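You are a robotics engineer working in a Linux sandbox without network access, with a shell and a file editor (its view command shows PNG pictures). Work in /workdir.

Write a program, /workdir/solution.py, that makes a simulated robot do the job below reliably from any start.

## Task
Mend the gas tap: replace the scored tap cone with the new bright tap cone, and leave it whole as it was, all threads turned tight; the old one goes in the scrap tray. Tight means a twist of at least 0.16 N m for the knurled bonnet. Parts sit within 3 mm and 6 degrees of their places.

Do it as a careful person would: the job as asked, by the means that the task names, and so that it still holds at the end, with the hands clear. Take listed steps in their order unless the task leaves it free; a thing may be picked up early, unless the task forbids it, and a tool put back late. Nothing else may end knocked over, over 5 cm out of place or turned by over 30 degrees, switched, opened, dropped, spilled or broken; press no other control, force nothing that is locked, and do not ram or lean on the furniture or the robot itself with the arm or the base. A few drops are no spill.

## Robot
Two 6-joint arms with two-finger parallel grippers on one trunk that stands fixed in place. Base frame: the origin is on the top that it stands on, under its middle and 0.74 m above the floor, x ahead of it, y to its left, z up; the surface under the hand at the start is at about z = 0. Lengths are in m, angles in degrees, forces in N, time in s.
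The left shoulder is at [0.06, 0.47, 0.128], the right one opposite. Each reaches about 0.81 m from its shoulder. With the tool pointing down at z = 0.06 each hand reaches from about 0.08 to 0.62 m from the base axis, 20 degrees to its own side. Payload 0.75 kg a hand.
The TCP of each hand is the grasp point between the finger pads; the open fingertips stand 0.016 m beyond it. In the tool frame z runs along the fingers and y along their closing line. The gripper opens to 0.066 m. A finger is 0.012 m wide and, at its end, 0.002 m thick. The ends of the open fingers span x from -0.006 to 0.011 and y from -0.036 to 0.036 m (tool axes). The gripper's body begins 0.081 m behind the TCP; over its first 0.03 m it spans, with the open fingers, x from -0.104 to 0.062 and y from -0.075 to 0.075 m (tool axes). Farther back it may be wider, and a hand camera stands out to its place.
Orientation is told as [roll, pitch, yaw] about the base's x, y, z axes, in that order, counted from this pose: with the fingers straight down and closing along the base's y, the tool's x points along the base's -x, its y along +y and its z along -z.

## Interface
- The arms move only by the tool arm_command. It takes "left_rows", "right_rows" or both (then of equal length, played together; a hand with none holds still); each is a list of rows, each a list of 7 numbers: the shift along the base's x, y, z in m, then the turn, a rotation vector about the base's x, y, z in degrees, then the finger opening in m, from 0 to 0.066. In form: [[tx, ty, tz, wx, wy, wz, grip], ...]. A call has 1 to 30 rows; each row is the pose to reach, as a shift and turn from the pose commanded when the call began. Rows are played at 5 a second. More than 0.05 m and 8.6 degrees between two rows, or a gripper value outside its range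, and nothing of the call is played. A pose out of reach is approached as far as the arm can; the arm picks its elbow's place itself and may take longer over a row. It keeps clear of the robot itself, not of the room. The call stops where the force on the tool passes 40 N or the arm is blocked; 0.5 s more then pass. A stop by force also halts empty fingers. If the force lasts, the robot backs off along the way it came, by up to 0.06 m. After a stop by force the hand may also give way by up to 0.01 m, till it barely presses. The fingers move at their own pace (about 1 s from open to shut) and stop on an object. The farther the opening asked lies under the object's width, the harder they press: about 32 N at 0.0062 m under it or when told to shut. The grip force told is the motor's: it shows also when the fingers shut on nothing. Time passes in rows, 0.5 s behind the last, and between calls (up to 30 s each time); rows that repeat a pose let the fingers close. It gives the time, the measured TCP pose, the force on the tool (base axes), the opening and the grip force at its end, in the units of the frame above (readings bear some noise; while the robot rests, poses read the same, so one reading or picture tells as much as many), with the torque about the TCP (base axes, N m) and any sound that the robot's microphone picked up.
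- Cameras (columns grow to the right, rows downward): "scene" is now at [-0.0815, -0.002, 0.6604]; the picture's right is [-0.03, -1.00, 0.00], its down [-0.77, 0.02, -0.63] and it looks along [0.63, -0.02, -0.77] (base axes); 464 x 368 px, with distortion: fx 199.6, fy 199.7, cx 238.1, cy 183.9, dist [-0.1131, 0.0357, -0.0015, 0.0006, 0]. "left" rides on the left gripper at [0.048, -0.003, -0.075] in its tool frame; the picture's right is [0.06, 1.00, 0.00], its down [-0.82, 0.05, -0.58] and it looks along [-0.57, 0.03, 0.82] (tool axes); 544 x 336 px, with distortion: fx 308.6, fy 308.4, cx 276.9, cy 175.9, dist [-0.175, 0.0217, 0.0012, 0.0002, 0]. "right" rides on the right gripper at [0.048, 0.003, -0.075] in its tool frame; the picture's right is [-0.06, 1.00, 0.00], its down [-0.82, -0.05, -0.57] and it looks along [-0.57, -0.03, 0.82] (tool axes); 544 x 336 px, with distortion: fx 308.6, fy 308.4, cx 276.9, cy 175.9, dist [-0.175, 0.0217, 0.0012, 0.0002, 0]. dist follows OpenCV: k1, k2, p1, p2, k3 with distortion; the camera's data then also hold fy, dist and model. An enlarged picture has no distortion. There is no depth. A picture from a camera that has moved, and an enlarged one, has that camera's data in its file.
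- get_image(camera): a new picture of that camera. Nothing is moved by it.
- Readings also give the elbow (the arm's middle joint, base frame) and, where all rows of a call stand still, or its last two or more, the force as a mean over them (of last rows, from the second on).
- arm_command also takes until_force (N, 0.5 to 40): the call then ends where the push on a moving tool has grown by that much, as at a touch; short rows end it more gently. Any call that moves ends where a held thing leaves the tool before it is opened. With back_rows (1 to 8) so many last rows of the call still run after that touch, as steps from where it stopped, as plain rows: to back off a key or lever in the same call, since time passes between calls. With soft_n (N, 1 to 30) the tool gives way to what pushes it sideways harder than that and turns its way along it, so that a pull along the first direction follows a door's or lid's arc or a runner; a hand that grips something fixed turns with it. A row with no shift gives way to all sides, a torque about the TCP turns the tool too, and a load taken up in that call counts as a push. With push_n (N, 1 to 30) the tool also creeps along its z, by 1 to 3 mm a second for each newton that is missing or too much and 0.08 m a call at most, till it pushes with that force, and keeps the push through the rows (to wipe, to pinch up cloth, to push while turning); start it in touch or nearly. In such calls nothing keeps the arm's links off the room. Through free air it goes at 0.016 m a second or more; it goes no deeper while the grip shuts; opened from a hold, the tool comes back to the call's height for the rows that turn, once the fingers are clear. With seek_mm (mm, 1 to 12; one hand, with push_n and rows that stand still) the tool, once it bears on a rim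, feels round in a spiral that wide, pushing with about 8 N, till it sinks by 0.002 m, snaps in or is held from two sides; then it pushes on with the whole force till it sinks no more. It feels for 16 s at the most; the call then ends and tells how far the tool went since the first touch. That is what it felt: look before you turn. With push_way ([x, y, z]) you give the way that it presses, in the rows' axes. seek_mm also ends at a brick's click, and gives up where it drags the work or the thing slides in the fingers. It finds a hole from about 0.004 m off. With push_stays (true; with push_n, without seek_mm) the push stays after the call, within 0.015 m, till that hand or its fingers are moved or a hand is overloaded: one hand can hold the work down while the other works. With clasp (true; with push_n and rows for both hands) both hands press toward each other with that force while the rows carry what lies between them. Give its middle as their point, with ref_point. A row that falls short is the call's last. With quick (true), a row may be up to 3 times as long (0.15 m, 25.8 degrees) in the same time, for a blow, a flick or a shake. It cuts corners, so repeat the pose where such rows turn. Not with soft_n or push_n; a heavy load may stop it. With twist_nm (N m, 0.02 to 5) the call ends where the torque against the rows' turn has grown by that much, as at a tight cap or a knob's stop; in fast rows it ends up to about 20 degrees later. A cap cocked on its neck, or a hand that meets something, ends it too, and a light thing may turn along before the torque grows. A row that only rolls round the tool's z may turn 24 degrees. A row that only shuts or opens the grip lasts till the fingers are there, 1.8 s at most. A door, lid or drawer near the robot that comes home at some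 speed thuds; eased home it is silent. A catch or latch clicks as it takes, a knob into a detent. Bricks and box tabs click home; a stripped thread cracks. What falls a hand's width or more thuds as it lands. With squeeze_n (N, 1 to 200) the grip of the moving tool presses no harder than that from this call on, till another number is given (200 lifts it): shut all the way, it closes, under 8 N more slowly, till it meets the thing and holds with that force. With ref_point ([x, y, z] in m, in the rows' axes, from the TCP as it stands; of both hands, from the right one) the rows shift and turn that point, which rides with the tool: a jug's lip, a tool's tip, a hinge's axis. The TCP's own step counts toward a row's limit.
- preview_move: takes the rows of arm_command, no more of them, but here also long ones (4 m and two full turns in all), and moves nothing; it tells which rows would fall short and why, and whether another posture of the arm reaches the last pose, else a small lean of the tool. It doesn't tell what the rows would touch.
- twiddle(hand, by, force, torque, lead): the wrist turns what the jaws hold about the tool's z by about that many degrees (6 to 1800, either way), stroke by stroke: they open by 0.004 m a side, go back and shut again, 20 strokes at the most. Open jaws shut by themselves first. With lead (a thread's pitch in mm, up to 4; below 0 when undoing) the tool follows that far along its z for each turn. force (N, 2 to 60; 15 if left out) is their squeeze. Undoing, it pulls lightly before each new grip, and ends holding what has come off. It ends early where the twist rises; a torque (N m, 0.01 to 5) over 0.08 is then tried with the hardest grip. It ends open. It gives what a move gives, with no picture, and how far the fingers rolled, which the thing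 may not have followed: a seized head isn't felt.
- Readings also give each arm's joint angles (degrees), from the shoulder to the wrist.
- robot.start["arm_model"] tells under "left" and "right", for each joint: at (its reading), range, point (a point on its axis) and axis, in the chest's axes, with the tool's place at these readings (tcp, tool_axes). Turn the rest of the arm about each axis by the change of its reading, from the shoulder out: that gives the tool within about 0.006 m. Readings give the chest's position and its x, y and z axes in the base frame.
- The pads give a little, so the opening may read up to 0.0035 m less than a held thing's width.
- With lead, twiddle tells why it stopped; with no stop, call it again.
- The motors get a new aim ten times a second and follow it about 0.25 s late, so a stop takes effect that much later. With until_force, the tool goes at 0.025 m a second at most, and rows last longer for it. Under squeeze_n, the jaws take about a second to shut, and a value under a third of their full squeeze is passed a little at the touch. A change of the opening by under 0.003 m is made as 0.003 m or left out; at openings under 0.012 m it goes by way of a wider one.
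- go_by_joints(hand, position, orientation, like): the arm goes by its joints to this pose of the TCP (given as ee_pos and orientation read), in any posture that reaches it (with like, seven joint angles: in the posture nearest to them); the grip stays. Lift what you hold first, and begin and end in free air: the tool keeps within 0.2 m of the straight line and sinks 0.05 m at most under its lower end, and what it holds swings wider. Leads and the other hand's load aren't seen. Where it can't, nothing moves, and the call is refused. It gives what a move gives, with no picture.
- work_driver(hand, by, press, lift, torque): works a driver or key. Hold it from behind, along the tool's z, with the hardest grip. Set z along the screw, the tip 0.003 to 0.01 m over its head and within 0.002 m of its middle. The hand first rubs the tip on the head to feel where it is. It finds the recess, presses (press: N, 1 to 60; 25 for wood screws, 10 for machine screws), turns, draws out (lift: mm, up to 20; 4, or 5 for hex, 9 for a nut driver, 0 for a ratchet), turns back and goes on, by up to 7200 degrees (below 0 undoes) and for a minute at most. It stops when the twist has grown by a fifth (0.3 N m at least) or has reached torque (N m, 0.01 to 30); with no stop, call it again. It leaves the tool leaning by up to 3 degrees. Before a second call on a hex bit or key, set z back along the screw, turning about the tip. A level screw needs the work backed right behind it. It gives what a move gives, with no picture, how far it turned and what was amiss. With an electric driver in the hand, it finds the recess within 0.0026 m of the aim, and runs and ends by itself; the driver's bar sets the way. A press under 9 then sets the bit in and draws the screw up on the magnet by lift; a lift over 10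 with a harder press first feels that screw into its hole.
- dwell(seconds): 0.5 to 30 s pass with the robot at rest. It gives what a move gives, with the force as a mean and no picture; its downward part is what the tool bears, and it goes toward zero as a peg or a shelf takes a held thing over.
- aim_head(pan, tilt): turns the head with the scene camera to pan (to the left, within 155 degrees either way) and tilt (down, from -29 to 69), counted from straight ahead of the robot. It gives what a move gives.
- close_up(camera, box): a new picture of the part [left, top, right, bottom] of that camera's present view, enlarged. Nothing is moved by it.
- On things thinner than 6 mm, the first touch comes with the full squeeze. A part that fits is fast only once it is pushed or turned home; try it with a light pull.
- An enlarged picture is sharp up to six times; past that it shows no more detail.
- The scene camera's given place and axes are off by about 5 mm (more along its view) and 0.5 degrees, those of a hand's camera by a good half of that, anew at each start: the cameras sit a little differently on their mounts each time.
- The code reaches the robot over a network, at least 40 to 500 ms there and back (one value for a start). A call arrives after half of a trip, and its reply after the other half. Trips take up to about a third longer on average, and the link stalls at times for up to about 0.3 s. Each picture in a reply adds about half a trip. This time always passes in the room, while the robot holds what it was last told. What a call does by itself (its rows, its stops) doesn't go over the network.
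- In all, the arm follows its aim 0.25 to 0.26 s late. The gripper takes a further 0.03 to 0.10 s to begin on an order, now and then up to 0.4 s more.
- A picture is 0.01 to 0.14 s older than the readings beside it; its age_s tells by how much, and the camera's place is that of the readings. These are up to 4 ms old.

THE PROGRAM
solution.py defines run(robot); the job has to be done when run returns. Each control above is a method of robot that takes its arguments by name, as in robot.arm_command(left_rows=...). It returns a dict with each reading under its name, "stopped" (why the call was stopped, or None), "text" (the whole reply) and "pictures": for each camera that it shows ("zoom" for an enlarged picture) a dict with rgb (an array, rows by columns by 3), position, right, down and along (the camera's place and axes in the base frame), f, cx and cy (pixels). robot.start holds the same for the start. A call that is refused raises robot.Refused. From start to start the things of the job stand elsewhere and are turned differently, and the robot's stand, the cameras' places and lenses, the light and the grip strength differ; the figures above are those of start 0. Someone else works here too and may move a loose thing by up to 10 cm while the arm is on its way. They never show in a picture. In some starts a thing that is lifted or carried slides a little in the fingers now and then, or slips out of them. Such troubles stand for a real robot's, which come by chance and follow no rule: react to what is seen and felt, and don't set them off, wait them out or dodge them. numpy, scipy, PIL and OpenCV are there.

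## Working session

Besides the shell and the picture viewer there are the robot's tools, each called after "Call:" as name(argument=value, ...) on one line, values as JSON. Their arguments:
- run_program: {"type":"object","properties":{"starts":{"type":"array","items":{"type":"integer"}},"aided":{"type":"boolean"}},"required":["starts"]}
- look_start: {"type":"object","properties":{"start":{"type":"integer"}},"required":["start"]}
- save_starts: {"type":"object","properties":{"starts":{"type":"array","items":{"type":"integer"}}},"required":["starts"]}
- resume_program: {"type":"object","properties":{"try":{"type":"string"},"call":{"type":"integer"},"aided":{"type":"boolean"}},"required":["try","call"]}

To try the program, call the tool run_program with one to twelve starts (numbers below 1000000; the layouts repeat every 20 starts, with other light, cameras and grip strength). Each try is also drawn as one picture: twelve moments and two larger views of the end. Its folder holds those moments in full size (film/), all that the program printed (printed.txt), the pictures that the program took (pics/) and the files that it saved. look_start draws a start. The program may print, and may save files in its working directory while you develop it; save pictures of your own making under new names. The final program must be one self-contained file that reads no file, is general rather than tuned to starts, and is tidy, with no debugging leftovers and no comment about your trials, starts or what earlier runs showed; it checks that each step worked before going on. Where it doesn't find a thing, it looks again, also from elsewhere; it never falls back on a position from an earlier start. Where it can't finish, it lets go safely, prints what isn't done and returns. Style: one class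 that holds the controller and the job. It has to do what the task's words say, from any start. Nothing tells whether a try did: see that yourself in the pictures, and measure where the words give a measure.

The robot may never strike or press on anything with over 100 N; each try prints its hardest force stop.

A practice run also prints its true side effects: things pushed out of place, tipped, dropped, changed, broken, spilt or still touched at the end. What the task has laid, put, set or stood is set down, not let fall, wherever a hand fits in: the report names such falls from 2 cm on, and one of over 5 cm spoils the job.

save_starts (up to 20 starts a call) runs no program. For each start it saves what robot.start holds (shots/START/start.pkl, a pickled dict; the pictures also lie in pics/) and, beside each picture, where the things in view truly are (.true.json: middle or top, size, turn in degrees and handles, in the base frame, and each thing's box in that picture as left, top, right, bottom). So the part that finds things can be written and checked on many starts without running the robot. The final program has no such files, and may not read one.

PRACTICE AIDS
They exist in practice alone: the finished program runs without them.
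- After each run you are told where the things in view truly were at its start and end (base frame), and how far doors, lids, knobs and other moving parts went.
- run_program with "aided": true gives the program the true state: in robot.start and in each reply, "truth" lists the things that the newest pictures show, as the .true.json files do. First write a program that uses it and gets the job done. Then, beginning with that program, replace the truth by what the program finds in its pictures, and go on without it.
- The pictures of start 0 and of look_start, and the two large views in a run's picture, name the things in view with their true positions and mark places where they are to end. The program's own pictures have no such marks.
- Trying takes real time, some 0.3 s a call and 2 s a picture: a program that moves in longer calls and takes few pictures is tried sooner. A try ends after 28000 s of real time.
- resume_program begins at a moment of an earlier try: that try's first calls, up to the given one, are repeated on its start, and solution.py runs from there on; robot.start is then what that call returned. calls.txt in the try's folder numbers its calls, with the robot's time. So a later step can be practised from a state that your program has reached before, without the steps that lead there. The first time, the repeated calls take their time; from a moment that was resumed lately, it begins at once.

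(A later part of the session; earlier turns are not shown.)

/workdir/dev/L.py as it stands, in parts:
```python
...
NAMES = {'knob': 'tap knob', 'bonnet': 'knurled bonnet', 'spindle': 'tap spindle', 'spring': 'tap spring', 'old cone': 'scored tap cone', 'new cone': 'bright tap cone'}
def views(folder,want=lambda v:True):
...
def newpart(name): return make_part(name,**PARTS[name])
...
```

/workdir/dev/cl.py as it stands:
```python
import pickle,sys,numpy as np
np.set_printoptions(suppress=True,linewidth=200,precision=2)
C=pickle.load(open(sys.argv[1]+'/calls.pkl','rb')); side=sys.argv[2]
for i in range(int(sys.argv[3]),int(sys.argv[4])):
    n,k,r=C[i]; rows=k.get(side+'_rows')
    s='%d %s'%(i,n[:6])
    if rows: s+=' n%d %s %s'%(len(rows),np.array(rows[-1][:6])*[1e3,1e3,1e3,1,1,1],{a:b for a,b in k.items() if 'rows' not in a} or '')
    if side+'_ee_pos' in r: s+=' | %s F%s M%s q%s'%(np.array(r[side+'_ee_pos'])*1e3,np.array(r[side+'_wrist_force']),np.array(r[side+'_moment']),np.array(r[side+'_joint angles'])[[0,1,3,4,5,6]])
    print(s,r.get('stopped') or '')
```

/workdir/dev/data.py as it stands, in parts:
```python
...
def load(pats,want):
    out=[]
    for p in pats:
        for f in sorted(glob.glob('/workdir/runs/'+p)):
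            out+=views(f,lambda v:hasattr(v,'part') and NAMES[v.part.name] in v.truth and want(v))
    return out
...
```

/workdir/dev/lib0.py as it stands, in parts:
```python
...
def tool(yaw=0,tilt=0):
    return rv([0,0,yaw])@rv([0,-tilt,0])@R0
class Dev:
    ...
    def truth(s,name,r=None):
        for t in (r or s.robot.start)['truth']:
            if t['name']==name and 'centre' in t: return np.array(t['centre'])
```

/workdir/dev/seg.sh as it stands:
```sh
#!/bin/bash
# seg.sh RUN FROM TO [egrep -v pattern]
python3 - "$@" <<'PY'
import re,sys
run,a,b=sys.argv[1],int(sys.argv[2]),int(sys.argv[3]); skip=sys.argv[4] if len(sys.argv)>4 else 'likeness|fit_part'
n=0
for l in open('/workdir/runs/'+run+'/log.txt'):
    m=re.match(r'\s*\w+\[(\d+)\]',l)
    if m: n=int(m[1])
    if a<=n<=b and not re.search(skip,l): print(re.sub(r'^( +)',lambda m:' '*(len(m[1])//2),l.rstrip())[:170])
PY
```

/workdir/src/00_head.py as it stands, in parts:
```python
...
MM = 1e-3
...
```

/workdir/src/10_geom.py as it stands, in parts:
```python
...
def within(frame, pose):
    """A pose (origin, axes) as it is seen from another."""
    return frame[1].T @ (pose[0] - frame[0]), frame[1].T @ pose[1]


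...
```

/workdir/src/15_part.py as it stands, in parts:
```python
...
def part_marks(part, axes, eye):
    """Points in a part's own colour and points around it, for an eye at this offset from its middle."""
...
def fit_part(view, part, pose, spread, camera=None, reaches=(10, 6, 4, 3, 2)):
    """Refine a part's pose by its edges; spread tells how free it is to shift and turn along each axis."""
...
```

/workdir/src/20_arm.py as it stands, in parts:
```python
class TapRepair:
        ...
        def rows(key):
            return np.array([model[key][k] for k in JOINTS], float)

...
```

```bash
cd /workdir && dev/seg.sh 034_start13 100 320 'likeness|fit_part|settle|roll|shut_on' | cut -c1-150 | head -90
```

```text
  slide[132] r (385.3,-100.6,163.9) -> None | tcp (385.3,-100.4,162.8) tilt 0.2 F [-5, -6, -4] Mz -0.05 gap 39.4
  check_hold[150] r -> True | truth-est (1.5,-0.4,-20.3) tilt 4/0 yaw 92.0/-0
 put[151] r table 0 ...
  carry[151] r goal c0.3 (180.0,-210.0,0.0) yaw95 lean0 table -> True | tcp (180.0,-209.6,90.3) tilt 0.5 F [0, 1, 2] Mz 0.00 gap 39.1
   check_hold[152] r -> True | truth-est (6.9,-3.3,-24.9) tilt 7/1 yaw 140.0/47
  is_clear[153] r (180.0,-210.0,0.0) table -> True
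  lower[154] r goal c0.3 (180.0,-210.0,0.0) yaw95 lean0 -> False | tcp (180.8,-210.6,51.9) tilt 0.3 F [1, 0, 7] Mz 0.00 gap 39.4
   slide[154] r (180.0,-210.1,29.9) -> blocked | tcp (181.7,-209.1,52.1) tilt 0.7 F [0, -2, 14] Mz 0.02 gap 39.4
   press[164] r 2 -> None | tcp (180.8,-210.6,51.9) tilt 0.3 F [1, 0, 7] Mz 0.00 gap 39.4
  slide[166] r (180.0,-209.6,90.3) -> None | tcp (180.1,-209.5,89.2) tilt 0.2 F [0, 0, -6] Mz 0.08 gap 39.4
  carry[174] r goal c0.3 (180.0,-210.0,0.0) yaw95 lean0 table -> True | tcp (179.5,-211.0,87.8) tilt 0.6 F [0, 2, 2] Mz -0.03 gap 39.4
   check_hold[175] r -> True | truth-est (5.5,-4.8,-25.4) tilt 4/1 yaw 140.0/47
  is_clear[176] r (180.0,-210.0,0.0) table -> True
  lower[177] r goal c0.3 (180.0,-210.0,0.0) yaw95 lean0 -> False | tcp (181.4,-210.3,49.4) tilt 0.3 F [0, 0, 6] Mz -0.04 gap 39.4
   slide[177] r (180.0,-210.1,29.9) -> blocked | tcp (182.5,-208.9,49.3) tilt 0.4 F [3, -3, 15] Mz -0.01 gap 39.4
   press[186] r 2 -> None | tcp (181.4,-210.3,49.4) tilt 0.3 F [0, 0, 6] Mz -0.04 gap 39.4
  slide[188] r (179.5,-211.0,87.8) -> None | tcp (179.4,-211.4,86.9) tilt 0.1 F [1, 1, -6] Mz -0.02 gap 39.4
  carry[196] r goal c0.3 (180.0,-210.0,0.0) yaw95 lean0 table -> True | tcp (179.3,-210.1,87.1) tilt 0.7 F [0, 0, 3] Mz 0.00 gap 39.4
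   check_hold[197] r -> True | truth-est (4.7,-4.7,-23.7) tilt 1/1 yaw 142.0/47
  is_clear[198] r (180.0,-210.0,0.0) table -> True
  lower[199] r goal c0.3 (180.0,-210.0,0.0) yaw95 lean0 -> False | tcp (179.1,-211.9,48.8) tilt 0.3 F [0, 0, 6] Mz 0.01 gap 39.4
   slide[199] r (180.0,-210.1,29.9) -> blocked | tcp (180.3,-210.2,48.7) tilt 0.4 F [0, -4, 17] Mz 0.01 gap 39.4
   press[207] r 2 -> None | tcp (179.1,-211.9,48.8) tilt 0.3 F [0, 0, 6] Mz 0.01 gap 39.4
  slide[209] r (179.3,-210.1,87.1) -> None | tcp (179.3,-209.9,86.1) tilt 0.3 F [1, 1, -6] Mz 0.03 gap 39.4
  carry[217] r goal c0.3 (180.0,-210.0,0.0) yaw95 lean0 table -> True | tcp (179.5,-212.1,86.2) tilt 0.6 F [0, 2, 2] Mz 0.00 gap 39.4
   check_hold[218] r -> True | truth-est (5.4,-4.7,-22.8) tilt 0/1 yaw 142.0/47
  is_clear[219] r (180.0,-210.0,0.0) table -> True
  lower[220] r goal c0.3 (180.0,-210.0,0.0) yaw95 lean0 -> False | tcp (178.9,-210.9,48.7) tilt 0.3 F [-1, 0, 6] Mz 0.02 gap 39.4
   slide[220] r (180.0,-210.1,29.9) -> blocked | tcp (179.9,-209.1,48.7) tilt 0.3 F [-1, -2, 16] Mz -0.04 gap 39.4
   press[228] r 2 -> None | tcp (178.9,-210.9,48.7) tilt 0.3 F [-1, 0, 6] Mz 0.02 gap 39.4
  slide[230] r (179.5,-212.1,86.2) -> None | tcp (179.2,-212.1,85.2) tilt 0.5 F [-1, 0, -6] Mz 0.00 gap 39.4
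  carry[238] r goal c0.3 (180.0,-210.0,0.0) yaw95 lean0 table -> True | tcp (179.1,-211.2,88.3) tilt 0.3 F [-1, 2, 2] Mz -0.03 gap 39.4
   check_hold[239] r -> True | truth-est (4.8,-4.7,-22.9) tilt 0/0 yaw 143.0/48
  is_clear[240] r (180.0,-210.0,0.0) table -> True
  lower[241] r goal c0.3 (180.0,-210.0,0.0) yaw95 lean0 -> False | tcp (179.4,-211.3,48.3) tilt 0.3 F [0, 0, 6] Mz -0.01 gap 39.4
   slide[241] r (180.0,-210.1,29.9) -> blocked | tcp (180.9,-209.5,48.3) tilt 0.4 F [-2, -4, 19] Mz -0.01 gap 39.4
   press[250] r 2 -> None | tcp (179.4,-211.3,48.3) tilt 0.3 F [0, 0, 6] Mz -0.01 gap 39.4
  slide[252] r (179.1,-211.2,88.3) -> None | tcp (179.5,-211.0,89.0) tilt 0.1 F [0, 2, -6] Mz 0.00 gap 39.4
  carry[261] r goal c0.3 (180.0,-210.0,0.0) yaw95 lean0 table -> True | tcp (179.3,-210.5,86.8) tilt 0.3 F [0, 0, 3] Mz 0.05 gap 39.4
   check_hold[262] r -> True | truth-est (4.6,-5.4,-21.4) tilt 0/0 yaw 146.0/47
  is_clear[263] r (180.0,-210.0,0.0) table -> True
  lower[264] r goal c0.3 (180.0,-210.0,0.0) yaw95 lean0 -> False | tcp (178.8,-212.2,47.1) tilt 0.2 F [0, 1, 7] Mz 0.01 gap 39.4
   slide[264] r (180.0,-210.1,29.9) -> blocked | tcp (179.8,-209.9,47.5) tilt 0.5 F [-1, -3, 18] Mz 0.05 gap 39.4
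   press[273] r 2 -> None | tcp (178.8,-212.2,47.1) tilt 0.2 F [0, 1, 7] Mz 0.01 gap 39.4
  slide[275] r (179.3,-210.5,86.8) -> None | tcp (179.2,-210.2,86.8) tilt 0.2 F [1, 0, -6] Mz -0.04 gap 39.4
  carry[284] r goal c0.3 (180.0,-210.0,0.0) yaw95 lean0 table -> True | tcp (179.9,-211.8,88.2) tilt 0.4 F [0, 1, 2] Mz -0.01 gap 39.4
   check_hold[285] r -> True | truth-est (5.0,-6.0,-20.8) tilt 0/0 yaw 147.0/47
  is_clear[286] r (180.0,-210.0,0.0) table -> True
  lower[287] r goal c0.3 (180.0,-210.0,0.0) yaw95 lean0 -> False | tcp (179.2,-211.8,45.3) tilt 0.5 F [0, 0, 5] Mz -0.03 gap 39.1
   slide[287] r (180.0,-210.1,29.9) -> blocked | tcp (179.5,-209.8,46.0) tilt 0.1 F [-3, -3, 17] Mz 0.02 gap 39.6
   press[296] r 2 -> None | tcp (179.2,-211.8,45.3) tilt 0.5 F [0, 0, 5] Mz -0.03 gap 39.1
  slide[298] r (179.9,-211.8,88.2) -> None | tcp (180.1,-211.6,88.5) tilt 0.2 F [0, 1, -6] Mz -0.02 gap 39.1
slide[308] r (180.1,-211.6,0.0) -> blocked | tcp (180.1,-211.9,45.2) tilt 0.2 F [0, 0, 11] Mz -0.01 gap 39.1
let_go[317] r table -> None | tcp (180.1,-211.8,45.3) tilt 0.2 F [0, 1, -2] Mz -0.04 gap 60.2
```

```bash
cd /workdir && cat dev/show.py | head -40; python3 dev/show.py 034_start13:150,152,285 w=360 cols=3; python3 dev/cl.py runs/034_start13 right 130 150 | cut -c1-170
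```

```text
import sys; sys.path.insert(0,'/workdir/dev')
from L import *
# show.py RUN:call,call ... [w=320] [cols=5]
o=dict(a.split('=') for a in sys.argv[1:] if '=' in a); ims=[]
for a in sys.argv[1:]:
    if '=' in a: continue
    f,c=a.split(':'); R=[tuple(map(int,(x+'-'+x).split('-')[:2])) for x in c.split(',')]
    for v in views('/workdir/runs/'+f,lambda v:any(x<=v.call<=y for x,y in R)):
        ims.append(pic(v,int(o.get('w',320))/v.size[0],text=v.stack[-1]))
sheet(ims,int(o.get('cols',5)))
130 arm_co n1 [-0.94 -0.63  6.35  0.57 -0.49  0.23]  | [379.8 -97.1  91.3] F[3.7 5.1 1.1] M[-0.16  0.06  0.02] q[49.  29.3 74.1  0.9 76.5 -0.1] 
131 arm_co n2 [0. 0. 0. 0. 0. 0.] {'squeeze_n': 200} | [379.7 -97.2  91.1] F[-0.8 -0.5 -0.4] M[ 0.17 -0.08  0.01] q[49.  29.3 74.1  0.9 76.5 -0.1] 
132 arm_co n1 [ 1.13  1.33 15.58  0.91 -0.76 -0.49]  | [380.2 -97.1  96.5] F[-2.1 -1.9 -4.8] M[ 0.1  -0.16  0.06] q[49.  29.3 73.1  0.9 77.7  0.1] 
133 arm_co n1 [-0.85  0.11  5.19  0.03 -0.02  0.1 ]  | [379.8 -97.3  98.7] F[ 3.4  3.5 -2.9] M[-0.11  0.03 -0.03] q[49.  29.3 72.7  0.9 78.4  0.3] 
134 arm_co n1 [-0.23 -0.04  3.82  0.16 -0.14  0.02]  | [379.4 -97.1 100. ] F[ 0.3 -0.9 -5.5] M[ 0.13 -0.15  0.  ] q[49.  29.2 72.5  0.9 78.6  0.3] 
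135 arm_co n1 [-0.08 -0.08  3.42  0.16 -0.13  0.  ]  | [379.6 -97.  104.8] F[ 5.   4.6 -2.5] M[-0.13  0.08 -0.01] q[49.  28.9 72.2  0.9 79.1  0.3] 
136 arm_co n1 [-0.21 -0.23  4.92  0.07 -0.06  0.01]  | [379.4 -97.  108.4] F[ 1.6  1.3 -4.7] M[ 0.17 -0.16  0.03] q[49.  28.4 72.2  0.9 79.1  0.3] 
137 arm_co n1 [ 0.54 -0.74  3.91 -0.14  0.13 -0.09]  | [379.3 -97.1 112.2] F[-0.9  0.3 -5.8] M[ 0.1  -0.15 -0.03] q[49.  28.4 71.6  0.9 79.9  0.3] 
138 arm_co n1 [ 0.02 -0.19  3.85 -0.11  0.1  -0.  ]  | [378.9 -97.6 116.1] F[-0.7  0.1 -4.9] M[ 0.1  -0.17  0.01] q[49.  28.3 71.   0.9 80.9  0.3] 
139 arm_co n1 [ 0.08  0.1   6.31  0.22 -0.19  0.01]  | [379.5 -97.  122. ] F[ 0.4  0.  -5.1] M[ 0.13 -0.15  0.  ] q[49.  28.2 69.9  0.9 82.   0.3] 
140 arm_co n1 [-0.22 -0.24  5.39  0.07 -0.06  0.01]  | [379.8 -96.5 127.9] F[-0.9  0.6 -4.5] M[ 0.13 -0.16 -0.01] q[49.  28.2 68.9  1.  83.   0.3] 
141 arm_co n1 [-0.34 -0.55  5.37  0.01 -0.05  0.02]  | [379.6 -96.8 132.7] F[ 0.  -0.7 -4.8] M[ 0.14 -0.17  0.01] q[49.  28.  68.2  1.  83.9  0.3] 
142 arm_co n1 [-0.1  -0.44  4.91  0.03 -0.11  0.01]  | [379.6 -96.9 137.8] F[-1.1 -0.2 -6. ] M[ 0.12 -0.13 -0.01] q[49.  27.8 67.6  1.  84.7  0.3] 
143 arm_co n1 [-0.07 -0.41  5.04  0.03 -0.11  0.01]  | [379.4 -97.  143.1] F[-0.1  0.9 -5.8] M[ 0.09 -0.14 -0.03] q[49.  27.3 67.4  1.  84.9  0.3] 
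144 arm_co n1 [  0.92   0.74 -12.52  -1.78   1.46   0.02]  | [379.8 -96.7 151.4] F[-7.1 -8.2 -3.8] M[ 0.18 -0.1  -0.03] q[49.  27.4 65.7  1.  86.6  0.3] 
145 arm_co n1 [-0.06 -0.39  6.31 -0.15  0.05  0.02]  | [379.3 -97.4 154.8] F[-5.6 -6.7 -3.8] M[ 0.19 -0.06  0.  ] q[49.  27.5 64.8  1.  87.8  0.3] 
146 arm_co n1 [-0.2   0.47  3.4   0.   -0.08  0.09]  | [379.4 -97.2 157.6] F[-6.4 -6.8 -4.8] M[ 0.18 -0.08  0.  ] q[49.  27.5 64.2  1.  88.4  0.3] 
147 arm_co n1 [ 0.09  0.11  1.88  0.03 -0.03  0.  ]  | [379.6 -96.6 161.2] F[-5.9 -8.3 -5.1] M[ 0.16 -0.13 -0.02] q[49.  27.5 63.6  0.9 88.9  0.3] 
148 arm_co n1 [ 0.53 -0.72  2.37 -0.04  0.03 -0.1 ]  | [379.6 -97.  162.2] F[-6.1 -6.5 -4. ] M[ 0.16 -0.09 -0.01] q[49.  27.5 63.4  0.9 89.2  0.3] 
149 arm_co n1 [0. 0. 0. 0. 0. 0.]  | [379.7 -96.9 162.4] F[-5.2 -6.3 -3.9] M[ 0.14 -0.09 -0.05] q[49.  27.6 63.3  0.9 89.2  0.3] 
```

View /tmp/m.png

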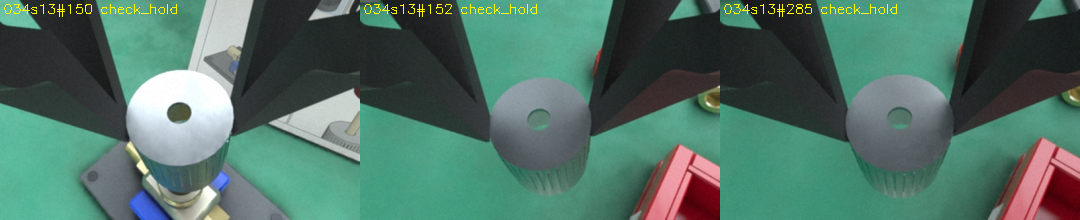

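```bash
cd /workdir && cat dev/L.py && cat > dev/held.py <<'E'
import sys; sys.path.insert(0,'/workdir/dev')
from L import *
from multiprocessing import Pool
cv2.setNumThreads(1)
o=dict(a.split('=') for a in sys.argv[1:] if '=' in a)
def one(folder):
    out=[]
    for v in views(folder,lambda v:hasattr(v,'gap') and hasattr(v,'part') and v.stack[-1]=='check_hold'):
        part=newpart(v.part.name); part.in_tool=v.part.in_tool; t=v.truth.get(NAMES[part.name])
        if t is None: continue
        true=within(v.tool,(np.array(t['centre'])-v.true_tap+v.tap[0],np.eye(3)))[0]
        (origin,axes),up=part.in_tool,v.tool[1][2]
        clear=part.name!='spring'; rows=[]
        for sunk in np.arange(0,0.03,0.004):
            for across in (0,4*MM,-4*MM):
                f=fit_part(v,part,(origin-sunk*up+(across*clear,0,0),axes),(3*MM*clear,.3*MM,3*MM,0,.06*clear,0),v.in_tool)
                eye=v.in_tool[0]; own=part_marks(part,f.axes,eye-f.place)[0]
                rows.append((sunk,f.support,f.count,f.place,f.axes))
        out.append(dict(name=part.name,tag=v.tag,true=true,origin=origin,up=up,rows=rows,tilt=t['tilt']))
    return out
if __name__=='__main__':
    R=sum(Pool(2).map(one,[f for p in sys.argv[1:] if '=' not in p for f in sorted(glob.glob('/workdir/runs/'+p))],1),[])
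    pickle.dump(R,open('/tmp/held.pkl','wb')); print(len(R))
E
export OMP_NUM_THREADS=1 OPENBLAS_NUM_THREADS=1; time python3 dev/held.py '034*' '033*' '032_start11' '031_start13' '029_start13' '029_start11'
```

```text
import pickle,sys,glob,json,numpy as np,math,cv2
from types import SimpleNamespace
G={}; exec(''.join(open(f).read() for f in sorted(glob.glob('/workdir/src/*.py'))),G); globals().update(G)
np.set_printoptions(suppress=True,linewidth=200,precision=2)
def loadviews(f):
    out=[]
    for t,d in pickle.load(open(f,'rb')):
        v=SimpleNamespace(**d); v.image=np.float32(v.image); v.tag=t; out.append(v)
    return out
def crop(v,pts,good=None,size=400,pad=14,flip=True,text='',centre=None):
    c=(pts.max(0)+pts.min(0))/2; h=(pts.max(0)-pts.min(0)).max()/2+pad; s=size/(2*h); sg=-1 if flip else 1
    M=np.array([[sg*s,0,size/2-sg*s*c[0]],[0,sg*s,size/2-sg*s*c[1]]])
    im=cv2.warpAffine(np.uint8(np.clip(v.image[...,::-1],0,255)),M,(size,size),flags=cv2.INTER_CUBIC)
    for k,p in enumerate(pts@M[:,:2].T+M[:,2]):
        cv2.circle(im,(int(p[0]*16),int(p[1]*16)),20,(255,0,255) if good is None or good[k] else (0,255,255),-1,cv2.LINE_AA,4)
    for i,t in enumerate(text.split('\n')): cv2.putText(im,t,(3,13+14*i),0,0.45,(0,255,255),1)
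    return im
def sheet(ims,cols,f='/tmp/m.png'):
    h=max(i.shape[0] for i in ims);w=max(i.shape[1] for i in ims)
    W=np.zeros((h*((len(ims)+cols-1)//cols),w*cols,3),np.uint8)
    for k,i in enumerate(ims): W[h*(k//cols):h*(k//cols)+i.shape[0],w*(k%cols):w*(k%cols)+i.shape[1]]=i
    cv2.imwrite(f,W)
import json
from PIL import Image
NAMES = {'knob': 'tap knob', 'bonnet': 'knurled bonnet', 'spindle': 'tap spindle', 'spring': 'tap spring', 'old cone': 'scored tap cone', 'new cone': 'bright tap cone'}
def views(folder,want=lambda v:True):
    out=[]; files=picfiles(folder)
    for d in pickle.load(open(folder+'/views.pkl','rb')):
        v=SimpleNamespace(**d); v.folder=folder; v.tag='%s#%d'%(folder.split('/')[-1].replace('_start','s'),v.call)
        if not want(v): continue
        v.rgb=np.array(Image.open(files[v.call]).convert('RGB'))
        v.image=cv2.GaussianBlur(np.float32(v.rgb),(0,0),0.8); v.clear=np.ones(v.image.shape[:2],np.float32); v.tints={}
        if hasattr(v,'gap'): cover_fingers(v,v.gap)
        out.append(v)
    return out
def newpart(name): return make_part(name,**PARTS[name])
def truepose(v,name):
    t=v.truth.get(NAMES[name])
    if t is None: return None
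    h=.013 if name=='spring' else newpart(name).height
    return np.array(t['centre'])-h/2*UP-v.true_tap+v.tap[0],t['tilt'],t['yaw']
def pic(v,scale=1,text='',pts=(),flip=None):
    im=cv2.resize(v.rgb[...,::-1],None,fx=scale,fy=scale,interpolation=cv2.INTER_AREA if scale<1 else cv2.INTER_CUBIC)
    for P,c in pts:
        for p in (P+.5)*scale-.5: cv2.circle(im,(int(p[0]*16),int(p[1]*16)),18,c,-1,cv2.LINE_AA,4)
    if hasattr(v,'gap') if flip is None else flip: im=im[::-1,::-1].copy()
    for i,t in enumerate((v.tag+' '+text).split('\n')): cv2.putText(im,t,(3,13+14*i),0,0.45,(0,255,255),1)
    return im
def picfiles(folder):
    calls=[i for i,(n,k,r) in enumerate(pickle.load(open(folder+'/calls.pkl','rb'))) if i and r['pictures']]
    fs=sorted((f for f in glob.glob(folder+'/pics/*.png') if not f.split('/')[-1].startswith('000_')),key=lambda f:int(f.split('/')[-1].split('_')[0]))
    return dict(zip(calls,fs[-len(calls):]))
379
real	0m52.803s
user	1m24.967s
sys	0m0.906s
```

```bash
cd /workdir && cat > dev/held2.py <<'E'
import pickle,numpy as np
np.set_printoptions(suppress=True,precision=1)
R=pickle.load(open('/tmp/held.pkl','rb'))
def pick(r,most,pen):
    rows=[x for x in r['rows'] if x[0]<=most+1e-6]
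    b=max(rows,key=lambda x:x[1]-pen(np.linalg.norm(x[3]-r['origin'])))
    return (b[3] if b[1]>0.5 else r['origin']),b[1]
for label,most,pen in (('old',.008,lambda d:20*d),('sat.2',.03,lambda d:min(.2,20*d)),('sat.25+',.03,lambda d:min(.2,20*d)+2*d),('sat.3',.03,lambda d:min(.3,20*d))):
    print(label)
    for n in ('knob','bonnet','spindle','spring','old cone','new cone'):
        E=[]
        for r in R:
            if r['name']!=n: continue
            p,s=pick(r,most,pen); e=r['true']-p; E.append((np.linalg.norm(e)*1e3,r['tag'],s,(r['true']-r['origin'])@r['up']*1e3))
        E.sort(reverse=True)
        print('  %-8s n%d med %.1f supp %.2f/%.2f'%(n,len(E),np.median([e[0] for e in E]),np.median([e[2] for e in E]),np.percentile([e[2] for e in E],5)),*['%.0f(%s s%.2f z%.0f)'%e for e in E[:4]])
E
python3 dev/held2.py
```

```text
old
  knob     n74 med 1.7 supp 0.83/0.30 13(029s13#48 s0.32 z12) 12(029s13#46 s0.31 z12) 12(029s11#49 s0.25 z12) 12(029s11#47 s0.24 z12)
  bonnet   n90 med 2.2 supp 0.92/0.32 26(034s13#152 s0.32 z-24) 25(034s13#175 s0.39 z-24) 24(034s13#197 s0.43 z-22) 23(034s13#218 s0.42 z-22)
  spindle  n69 med 1.9 supp 0.91/0.58 29(029s13#181 s0.58 z24) 25(029s13#183 s0.44 z25) 25(029s13#407 s0.60 z24) 24(029s11#417 s0.52 z24)
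  spring   n69 med 3.1 supp 0.68/0.56 10(034s6#298 s1.00 z9) 9(034s3#409 s0.68 z-11) 9(034s6#295 s0.75 z-0) 8(029s13#230 s0.65 z7)
  old cone n33 med 1.8 supp 0.70/0.51 25(029s13#277 s0.59 z25) 25(029s11#288 s0.31 z24) 24(029s11#286 s0.47 z24) 24(029s13#279 s0.61 z25)
  new cone n44 med 2.3 supp 0.76/0.55 26(029s11#339 s0.63 z23) 26(029s13#324 s0.55 z25) 26(029s13#326 s0.60 z25) 25(029s11#341 s0.57 z24)
sat.2
  knob     n74 med 1.7 supp 0.83/0.30 13(029s13#48 s0.32 z12) 12(029s13#46 s0.31 z12) 12(029s11#49 s0.25 z12) 12(029s11#47 s0.24 z12)
  bonnet   n90 med 2.2 supp 0.93/0.39 26(034s13#152 s0.44 z-24) 22(029s13#447 s0.44 z21) 21(029s13#136 s0.29 z21) 21(029s13#139 s0.31 z20)
  spindle  n69 med 2.1 supp 0.92/0.59 29(029s13#181 s0.58 z24) 25(029s13#183 s0.44 z25) 25(029s13#407 s0.60 z24) 24(029s11#417 s0.52 z24)
  spring   n69 med 3.1 supp 0.68/0.56 12(034s6#295 s0.88 z-0) 10(034s6#298 s1.00 z9) 9(034s3#409 s0.68 z-11) 8(029s13#230 s0.65 z7)
  old cone n33 med 1.8 supp 0.70/0.51 25(029s13#277 s0.59 z25) 25(029s11#288 s0.31 z24) 24(029s11#286 s0.47 z24) 24(029s13#279 s0.61 z25)
  new cone n44 med 2.3 supp 0.76/0.55 26(029s11#339 s0.63 z23) 26(029s13#324 s0.55 z25) 26(029s13#326 s0.60 z25) 25(029s11#341 s0.57 z24)
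sat.25+
  knob     n74 med 1.7 supp 0.83/0.30 13(029s13#48 s0.32 z12) 12(029s13#46 s0.31 z12) 12(029s11#49 s0.25 z12) 12(029s11#47 s0.24 z12)
  bonnet   n90 med 2.2 supp 0.93/0.34 26(034s13#152 s0.32 z-24) 22(029s13#447 s0.44 z21) 21(029s13#136 s0.29 z21) 21(029s13#139 s0.31 z20)
  spindle  n69 med 2.1 supp 0.92/0.59 29(029s13#181 s0.58 z24) 25(029s13#183 s0.43 z25) 25(029s13#407 s0.60 z24) 24(029s11#417 s0.52 z24)
  spring   n69 med 3.1 supp 0.68/0.56 12(034s6#295 s0.88 z-0) 10(034s6#298 s1.00 z9) 9(034s3#409 s0.68 z-11) 8(029s13#230 s0.65 z7)
  old cone n33 med 1.8 supp 0.70/0.51 25(029s13#277 s0.59 z25) 25(029s11#288 s0.31 z24) 24(029s11#286 s0.47 z24) 24(029s13#279 s0.61 z25)
  new cone n44 med 2.3 supp 0.76/0.55 26(029s11#339 s0.63 z23) 26(029s13#324 s0.55 z25) 26(029s13#326 s0.60 z25) 25(029s11#341 s0.57 z24)
sat.3
  knob     n74 med 1.7 supp 0.83/0.30 13(029s13#48 s0.32 z12) 12(029s13#46 s0.31 z12) 12(029s11#49 s0.25 z12) 12(029s11#47 s0.24 z12)
  bonnet   n90 med 2.2 supp 0.93/0.32 26(034s13#152 s0.32 z-24) 22(029s13#447 s0.44 z21) 21(029s13#136 s0.29 z21) 21(029s13#139 s0.31 z20)
  spindle  n69 med 2.1 supp 0.92/0.59 29(029s13#181 s0.58 z24) 25(029s13#183 s0.44 z25) 25(029s13#407 s0.60 z24) 24(029s11#417 s0.52 z24)
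  spring   n69 med 3.1 supp 0.68/0.56 12(034s6#295 s0.88 z-0) 10(034s6#298 s1.00 z9) 9(034s3#409 s0.68 z-11) 8(029s13#230 s0.65 z7)
  old cone n33 med 1.8 supp 0.70/0.51 25(029s13#277 s0.59 z25) 25(029s11#288 s0.31 z24) 24(029s11#286 s0.47 z24) 24(029s13#279 s0.61 z25)
  new cone n44 med 2.3 supp 0.76/0.55 26(029s11#339 s0.63 z23) 26(029s13#324 s0.55 z25) 26(029s13#326 s0.60 z25) 25(029s11#341 s0.57 z24)
```

```bash
cd /workdir && cat > /tmp/q.py <<'E'
import pickle,numpy as np
np.set_printoptions(suppress=True,precision=1)
R=[r for r in pickle.load(open('/tmp/held.pkl','rb')) if not r['tag'].startswith('029')]
pickle.dump(R,open('/tmp/held.pkl','wb'))
for r in R:
    if r['tag'] in('034s13#150','034s13#152','034s13#285'):
        print(r['tag'],r['true']*1e3,r['origin']*1e3,r['tilt'])
        for x in sorted(r['rows'],key=lambda x:-x[1])[:4]: print('   ',x[0],round(x[1],2),x[2],x[3]*1e3)
E
python3 /tmp/q.py; python3 dev/held2.py | sed -n '1,14p'
```

```text
034s13#150 [-0.1 -1.3 27.4] [-0.1 -0.   7.4] 4
    0.028 0.61 70 [-1.3  0.  30.3]
    0.02 0.54 59 [ 1.8  0.2 27.3]
    0.024 0.5 54 [ 1.   0.1 28.5]
    0.028 0.5 54 [ 1.3  0.2 28.5]
034s13#152 [ 5.8 -5.8 31.6] [-0.1 -0.   7.4] 7
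    0.028 0.44 51 [-0.5  0.3 35.2]
    0.024 0.41 47 [ 3.9  0.1 29.3]
    0.02 0.4 45 [ 3.8  0.2 29.4]
    0.028 0.4 48 [-2.5  0.  38.1]
034s13#285 [ 7.8 -4.3 28. ] [-0.1 -0.   7.4] 0
    0.02 0.91 102 [ 3.1  0.  28.1]
    0.02 0.91 102 [ 3.1  0.  28.1]
    0.024 0.91 102 [ 3.1  0.  28.2]
    0.016 0.9 101 [ 3.1  0.  28.1]
old
  knob     n68 med 1.6 supp 0.84/0.64 5(033s18#78 s0.94 z2) 4(034s13#54 s0.82 z1) 4(031s13#50 s0.84 z1) 4(031s13#645 s0.82 z1)
  bonnet   n81 med 2.0 supp 0.94/0.42 26(034s13#152 s0.32 z-24) 25(034s13#175 s0.39 z-24) 24(034s13#197 s0.43 z-22) 23(034s13#218 s0.42 z-22)
  spindle  n61 med 1.8 supp 0.92/0.76 12(034s3#479 s0.59 z-12) 10(034s3#501 s0.71 z-9) 6(031s13#480 s0.88 z2) 5(031s13#193 s0.88 z2)
  spring   n61 med 2.8 supp 0.68/0.57 10(034s6#298 s1.00 z9) 9(034s3#409 s0.68 z-11) 9(034s6#295 s0.75 z-0) 6(031s13#244 s0.68 z5)
  old cone n29 med 1.6 supp 0.74/0.62 8(033s19#388 s0.67 z-10) 5(031s13#318 s0.70 z-1) 4(034s0#310 s0.85 z4) 3(034s9#485 s0.73 z1)
  new cone n40 med 2.3 supp 0.77/0.64 11(033s5#722 s0.51 z2) 6(034s3#333 s0.80 z-1) 6(034s6#629 s1.00 z1) 5(033s5#766 s0.75 z2)
sat.2
  knob     n68 med 1.6 supp 0.84/0.64 5(033s18#78 s0.94 z2) 4(034s13#54 s0.82 z1) 4(031s13#50 s0.84 z1) 4(031s13#645 s0.82 z1)
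  bonnet   n81 med 2.0 supp 0.94/0.58 26(034s13#152 s0.44 z-24) 9(034s13#175 s0.65 z-24) 7(034s9#284 s0.44 z1) 6(031s13#520 s0.86 z1)
  spindle  n61 med 1.9 supp 0.92/0.82 6(031s13#480 s0.88 z2) 5(031s13#193 s0.88 z2) 4(034s3#521 s0.92 z-5) 4(034s6#202 s0.93 z2)
  spring   n61 med 2.8 supp 0.68/0.57 12(034s6#295 s0.88 z-0) 10(034s6#298 s1.00 z9) 9(034s3#409 s0.68 z-11) 6(031s13#244 s0.68 z5)
  old cone n29 med 1.6 supp 0.74/0.62 8(033s19#388 s0.67 z-10) 5(031s13#318 s0.70 z-1) 4(034s0#310 s0.85 z4) 3(034s9#485 s0.73 z1)
  new cone n40 med 2.3 supp 0.77/0.64 11(033s5#722 s0.51 z2) 6(034s3#333 s0.80 z-1) 6(034s6#629 s1.00 z1) 5(033s5#766 s0.75 z2)
```

```bash
cd /workdir && dev/seg.sh 034_start5 166 312 'likeness|\.align' | cut -c1-175 | head -70
```

```text
 find[166] bonnet -> None | truth-est (4.3,1.8,0.6) tilt 90/90 yaw -92.0/-2
  .spot_part []
  .spot_part []
  .spot_part [(98.0,307.5,0.0) (230.0,195.0,0.0)]
  .identify fit 0.95/133 score 0.97 (98.2,307.6,19.8) s90 y178
  .identify fit 0.45/42 score 0.06 (226.0,195.1,20.1) s90 y-102
  .spot_part []
  .spot_part [(337.5,60.0,0.0)]
  .identify fit 0.37/32 score 0.12 (341.9,47.8,20.1) s90 y35
  .spot_part []
  go_and_look[173] (98.2,307.6,19.8) -> l
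  sight[174] l bonnet (98.2,307.6,19.8) 0.3 -> True | truth-est (4.3,1.8,0.6) tilt 90/90 yaw -92.0/-2
   .identify fit 0.69/82 score 0.69 (94.8,308.6,19.4) s90 y-2
 plan[175] bonnet table -> hold left c2.8 yaw-2 lean-40>50 open66 table s0
 take[175] bonnet hold left c2.8 yaw-2 lean-40>50 open66 table s0 -> False
  approach[175] bonnet hold left c2.8 yaw-2 lean-40>50 open66 table s0 -> False
   sight[176] l bonnet (94.8,308.6,19.4) 0.3 -> True | truth-est (5.1,1.1,1.1) tilt 90/90 yaw -92.0/-2
    .identify fit 0.78/109 score 0.93 (94.1,309.3,18.9) s90 y178
 plan[177] bonnet table -> hold left c2.8 yaw-182 lean-40>50 open66 table s0
 take[177] bonnet hold left c2.8 yaw-182 lean-40>50 open66 table s0 -> False
  approach[177] bonnet hold left c2.8 yaw-182 lean-40>50 open66 table s0 -> False
   sight[179] l bonnet (94.1,309.3,18.9) 0.3 -> True | truth-est (4.5,1.9,0.4) tilt 90/90 yaw -92.0/-1
    .identify fit 0.73/120 score 1.01 (94.6,308.5,19.6) s90 y179
   measure[181] l bonnet -> True | truth-est (5.3,0.2,0.9) tilt 90/90 yaw -92.0/-2
    .fit_part fit 0.74/68 (93.8,310.2,19.1) s90 y178
   slide[182] l (88.7,310.3,25.2) -> blocked | tcp (93.6,311.3,379.1) tilt 0.6 F [0, 1, 1] Mz 0.03 gap 65.6
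   give_up[242] bonnet hold left c2.8 yaw-182 lean-40>50 open66 table s0 -> False
    slide[243] l (93.5,311.3,414.0) -> out of reach | tcp (99.1,309.2,392.0) tilt 0.8 F [1, 3, -5] Mz -0.08 gap 65.6
 plan[244] bonnet table -> hold left c2.9 yaw-2 lean48>-42 open66 table s0
 take[244] bonnet hold left c2.9 yaw-2 lean48>-42 open66 table s0 -> False
  approach[244] bonnet hold left c2.9 yaw-2 lean48>-42 open66 table s0 -> False
   sight[247] l bonnet (93.8,310.2,19.1) 0.3 -> True | truth-est (5.5,-0.0,1.1) tilt 90/90 yaw -92.0/-2
    .identify fit 0.85/104 score 1.19 (93.7,310.4,18.9) s90 y178
   measure[249] l bonnet -> True | truth-est (5.4,0.2,1.1) tilt 90/90 yaw -92.0/-2
    .fit_part fit 0.31/12 (93.8,310.2,18.9) s90 y178
   slide[250] l (87.8,310.4,24.3) -> blocked | tcp (101.4,310.2,366.8) tilt 2.3 F [-1, 1, 0] Mz -0.03 gap 65.6
   give_up[310] bonnet hold left c2.9 yaw-2 lean48>-42 open66 table s0 -> False
    slide[311] l (101.4,310.2,384.9) -> None | tcp (114.1,308.9,391.3) tilt 1.4 F [2, 2, -5] Mz -0.19 gap 65.6
```

```bash
cd /workdir && python3 dev/cl.py runs/034_start5 left 178 190 | cut -c1-190; grep -n "move_over\[1[78]" runs/034_start5/log.txt | head
```

```text
178 arm_co n4 [  9.59  -0.57  -0.06  -0.77  -0.15 -16.84]  | [147.2 310.5 164. ] F[-2.5  2.9 -2.2] M[0.16 0.14 0.01] q[  59.   -32.2  131.8    2.1   81.7 -124.2] 
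179 close_ 
180 arm_co n14 [ -49.95   14.16 -108.58    1.52  -41.76    1.32]  | [ 97.5 321.6  84.2] F[ 0.2 -1.4  3.7] M[ 0.15 -0.13  0.08] q[119.6 -21.5 150.6 -33.1  76.9 -46.7] 
181 close_ 
182 arm_co n1 [-0.13  1.88 18.29  0.19 -0.2  -0.72]  | [100.2 327.2  96.2] F[ 1.  -1.1 -5.1] M[-0.11  0.11 -0.1 ] q[120.5 -24.  150.2 -32.9  80.6 -49.2] 
183 arm_co n1 [ 1.25  1.12  9.92  0.5  -0.3  -0.07]  | [100.9 327.1 105.7] F[-0.4 -1.1 -5. ] M[-0.1   0.11 -0.09] q[120.3 -25.6 149.2 -32.8  82.8 -51.1] 
184 arm_co n1 [ 0.49  1.49  7.93  0.52 -0.25 -0.22]  | [102.5 329.1 113.6] F[ 0.6 -2.4 -5. ] M[-0.14  0.13 -0.09] q[120.3 -26.6 148.4 -32.8  85.1 -52.6] 
185 arm_co n1 [ 2.26  4.24  4.8   0.86 -0.47 -0.15]  | [104.1 332.8 119.1] F[ 0.2 -2.2 -5.1] M[-0.16  0.11 -0.11] q[120.4 -28.1 148.2 -32.6  86.8 -54. ] 
186 arm_co n1 [-5.15 -8.63 10.71 -1.46  0.9  -0.04]  | [ 99.  324.2 129.2] F[ 0.5 -1.5 -4.2] M[-0.14  0.08 -0.1 ] q[120.5 -28.1 145.7 -32.6  87.9 -54.5] 
187 arm_co n1 [ 2.12  3.3   5.18  1.82 -1.03  0.02]  | [100.  326.2 135.4] F[-0.1  0.  -4.6] M[-0.12  0.14 -0.09] q[120.5 -28.1 144.9 -32.6  89.9 -55.9] 
188 arm_co n1 [-0.29 -0.58 12.1  -2.83  1.73  0.05]  | [ 99.5 324.7 145.7] F[-0.7 -1.6 -4.9] M[-0.13  0.1  -0.07] q[120.4 -31.  143.8 -32.6  90.8 -56.9] 
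189 arm_co n1 [-0.49 -0.29  6.68  1.71 -0.87 -0.03]  | [ 99.9 325.3 154.1] F[ 1.7  2.7 -3.4] M[-0.14  0.11 -0.11] q[120.3 -31.1 142.4 -32.6  93.  -58.1] 
```

```bash
cd /workdir && python3 - <<'E'
import pickle,glob,re,collections
C=pickle.load(open('runs/034_start5/calls.pkl','rb'))
for i in (180,182): print(C[i][2]['text'][:700]); print({k:v for k,v in C[i][2].items() if k not in ('text','truth') and not k.startswith('right')}); print()
print(C[0][2]['arm_model']['left']['range'])
E
```

```text
clock: 309.1
left_ee_pos: [0.0975, 0.3216, 0.0842]
left_orientation: [-3.7, 38.9, 177.1]
left_wrist_force: [0.2, -1.4, 3.7]
left_moment: [0.15, -0.13, 0.08]
left_finger_gap: 0.0656
left_grasp_force: 0.0
left_joint angles: [119.6, -21.5, 0.0, 150.6, -33.1, 76.9, -46.7]
left_elbow: [0.087, 0.5169, 0.429]
left hand out of reach, approached as far as the arm can: row 13 (row 13: the arm would meet the robot's body; short by 0.008 m and 0.0 degrees)
right_ee_pos: [0.2148, -0.3581, 0.2645]
right_orientation: [0.1, -1.4, 34.9]
right_wrist_force: [0.0, 0.5, 0.0]
right_moment: [-0.02, -0.01, 0.03]
right_finger_gap: 0.0659
right_grasp_force: 0.1
right_joint angles: [35.8, -32.2, 0.0, 112.5, 0.1, 98.3,
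{'stopped': None, 'clock': 309.1, 'left_ee_pos': [0.0975, 0.3216, 0.0842], 'left_orientation': [-3.7, 38.9, 177.1], 'left_wrist_force': [0.2, -1.4, 3.7], 'left_moment': [0.15, -0.13, 0.08], 'left_finger_gap': 0.0656, 'left_grasp_force': 0.0, 'left_joint angles': [119.6, -21.5, 0.0, 150.6, -33.1, 76.9, -46.7], 'left_elbow': [0.087, 0.5169, 0.429], 'left hand out of reach, approached as far as the arm can': "row 13 (row 13: the arm would meet the robot's body; short by 0.008 m and 0.0 degrees)", "left joints allow a turn about the tool's z of": [100.0, 0.0], 'chest position': [0.0001, -0.0001, 0.128], 'chest axes': [[1.0, 0.0, 0.0], [0.0, 1.0, 0.0], [0.0, 0.0, 1.0]], 'head pan, tilt': [-0.1, 56.0], 'pictures': {}}

clock: 310.8
left_ee_pos: [0.1002, 0.3272, 0.0962]
left_orientation: [-5.3, 39.8, 175.0]
left_wrist_force: [1.0, -1.1, -5.1]
left_moment: [-0.11, 0.11, -0.1]
left_finger_gap: 0.0656
left_grasp_force: 0.1
left_joint angles: [120.5, -24.0, 0.0, 150.2, -32.9, 80.6, -49.2]
left_elbow: [0.094, 0.5282, 0.426]
right_ee_pos: [0.2148, -0.3581, 0.2645]
right_orientation: [0.1, -1.4, 34.9]
right_wrist_force: [0.2, -0.4, -0.3]
right_moment: [0.01, -0.02, -0.01]
right_finger_gap: 0.0659
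right_grasp_force: 0.1
right_joint angles: [35.8, -32.2, 0.0, 112.5, 0.1, 98.3, 0.8]
right_elbow: [-0.0292, -0.534, 0.4139]
left joints allow a turn about the tool's z of: [120.0, -220.0]
chest position: [0.0001, -0.0001,
{'stopped': None, 'clock': 310.8, 'left_ee_pos': [0.1002, 0.3272, 0.0962], 'left_orientation': [-5.3, 39.8, 175.0], 'left_wrist_force': [1.0, -1.1, -5.1], 'left_moment': [-0.11, 0.11, -0.1], 'left_finger_gap': 0.0656, 'left_grasp_force': 0.1, 'left_joint angles': [120.5, -24.0, 0.0, 150.2, -32.9, 80.6, -49.2], 'left_elbow': [0.094, 0.5282, 0.426], "left joints allow a turn about the tool's z of": [120.0, -220.0], 'chest position': [0.0001, -0.0001, 0.128], 'chest axes': [[1.0, 0.0, 0.0], [0.0, 1.0, 0.0], [0.0, 0.0, 1.0]], 'head pan, tilt': [-0.1, 56.0], 'pictures': {}}

[[-175.0, 175.0], [-104.0, 70.0], [0.0, 0.0], [2.0, 178.0], [-175.0, 175.0], [-105.0, 126.0], [-175.0, 175.0]]
```

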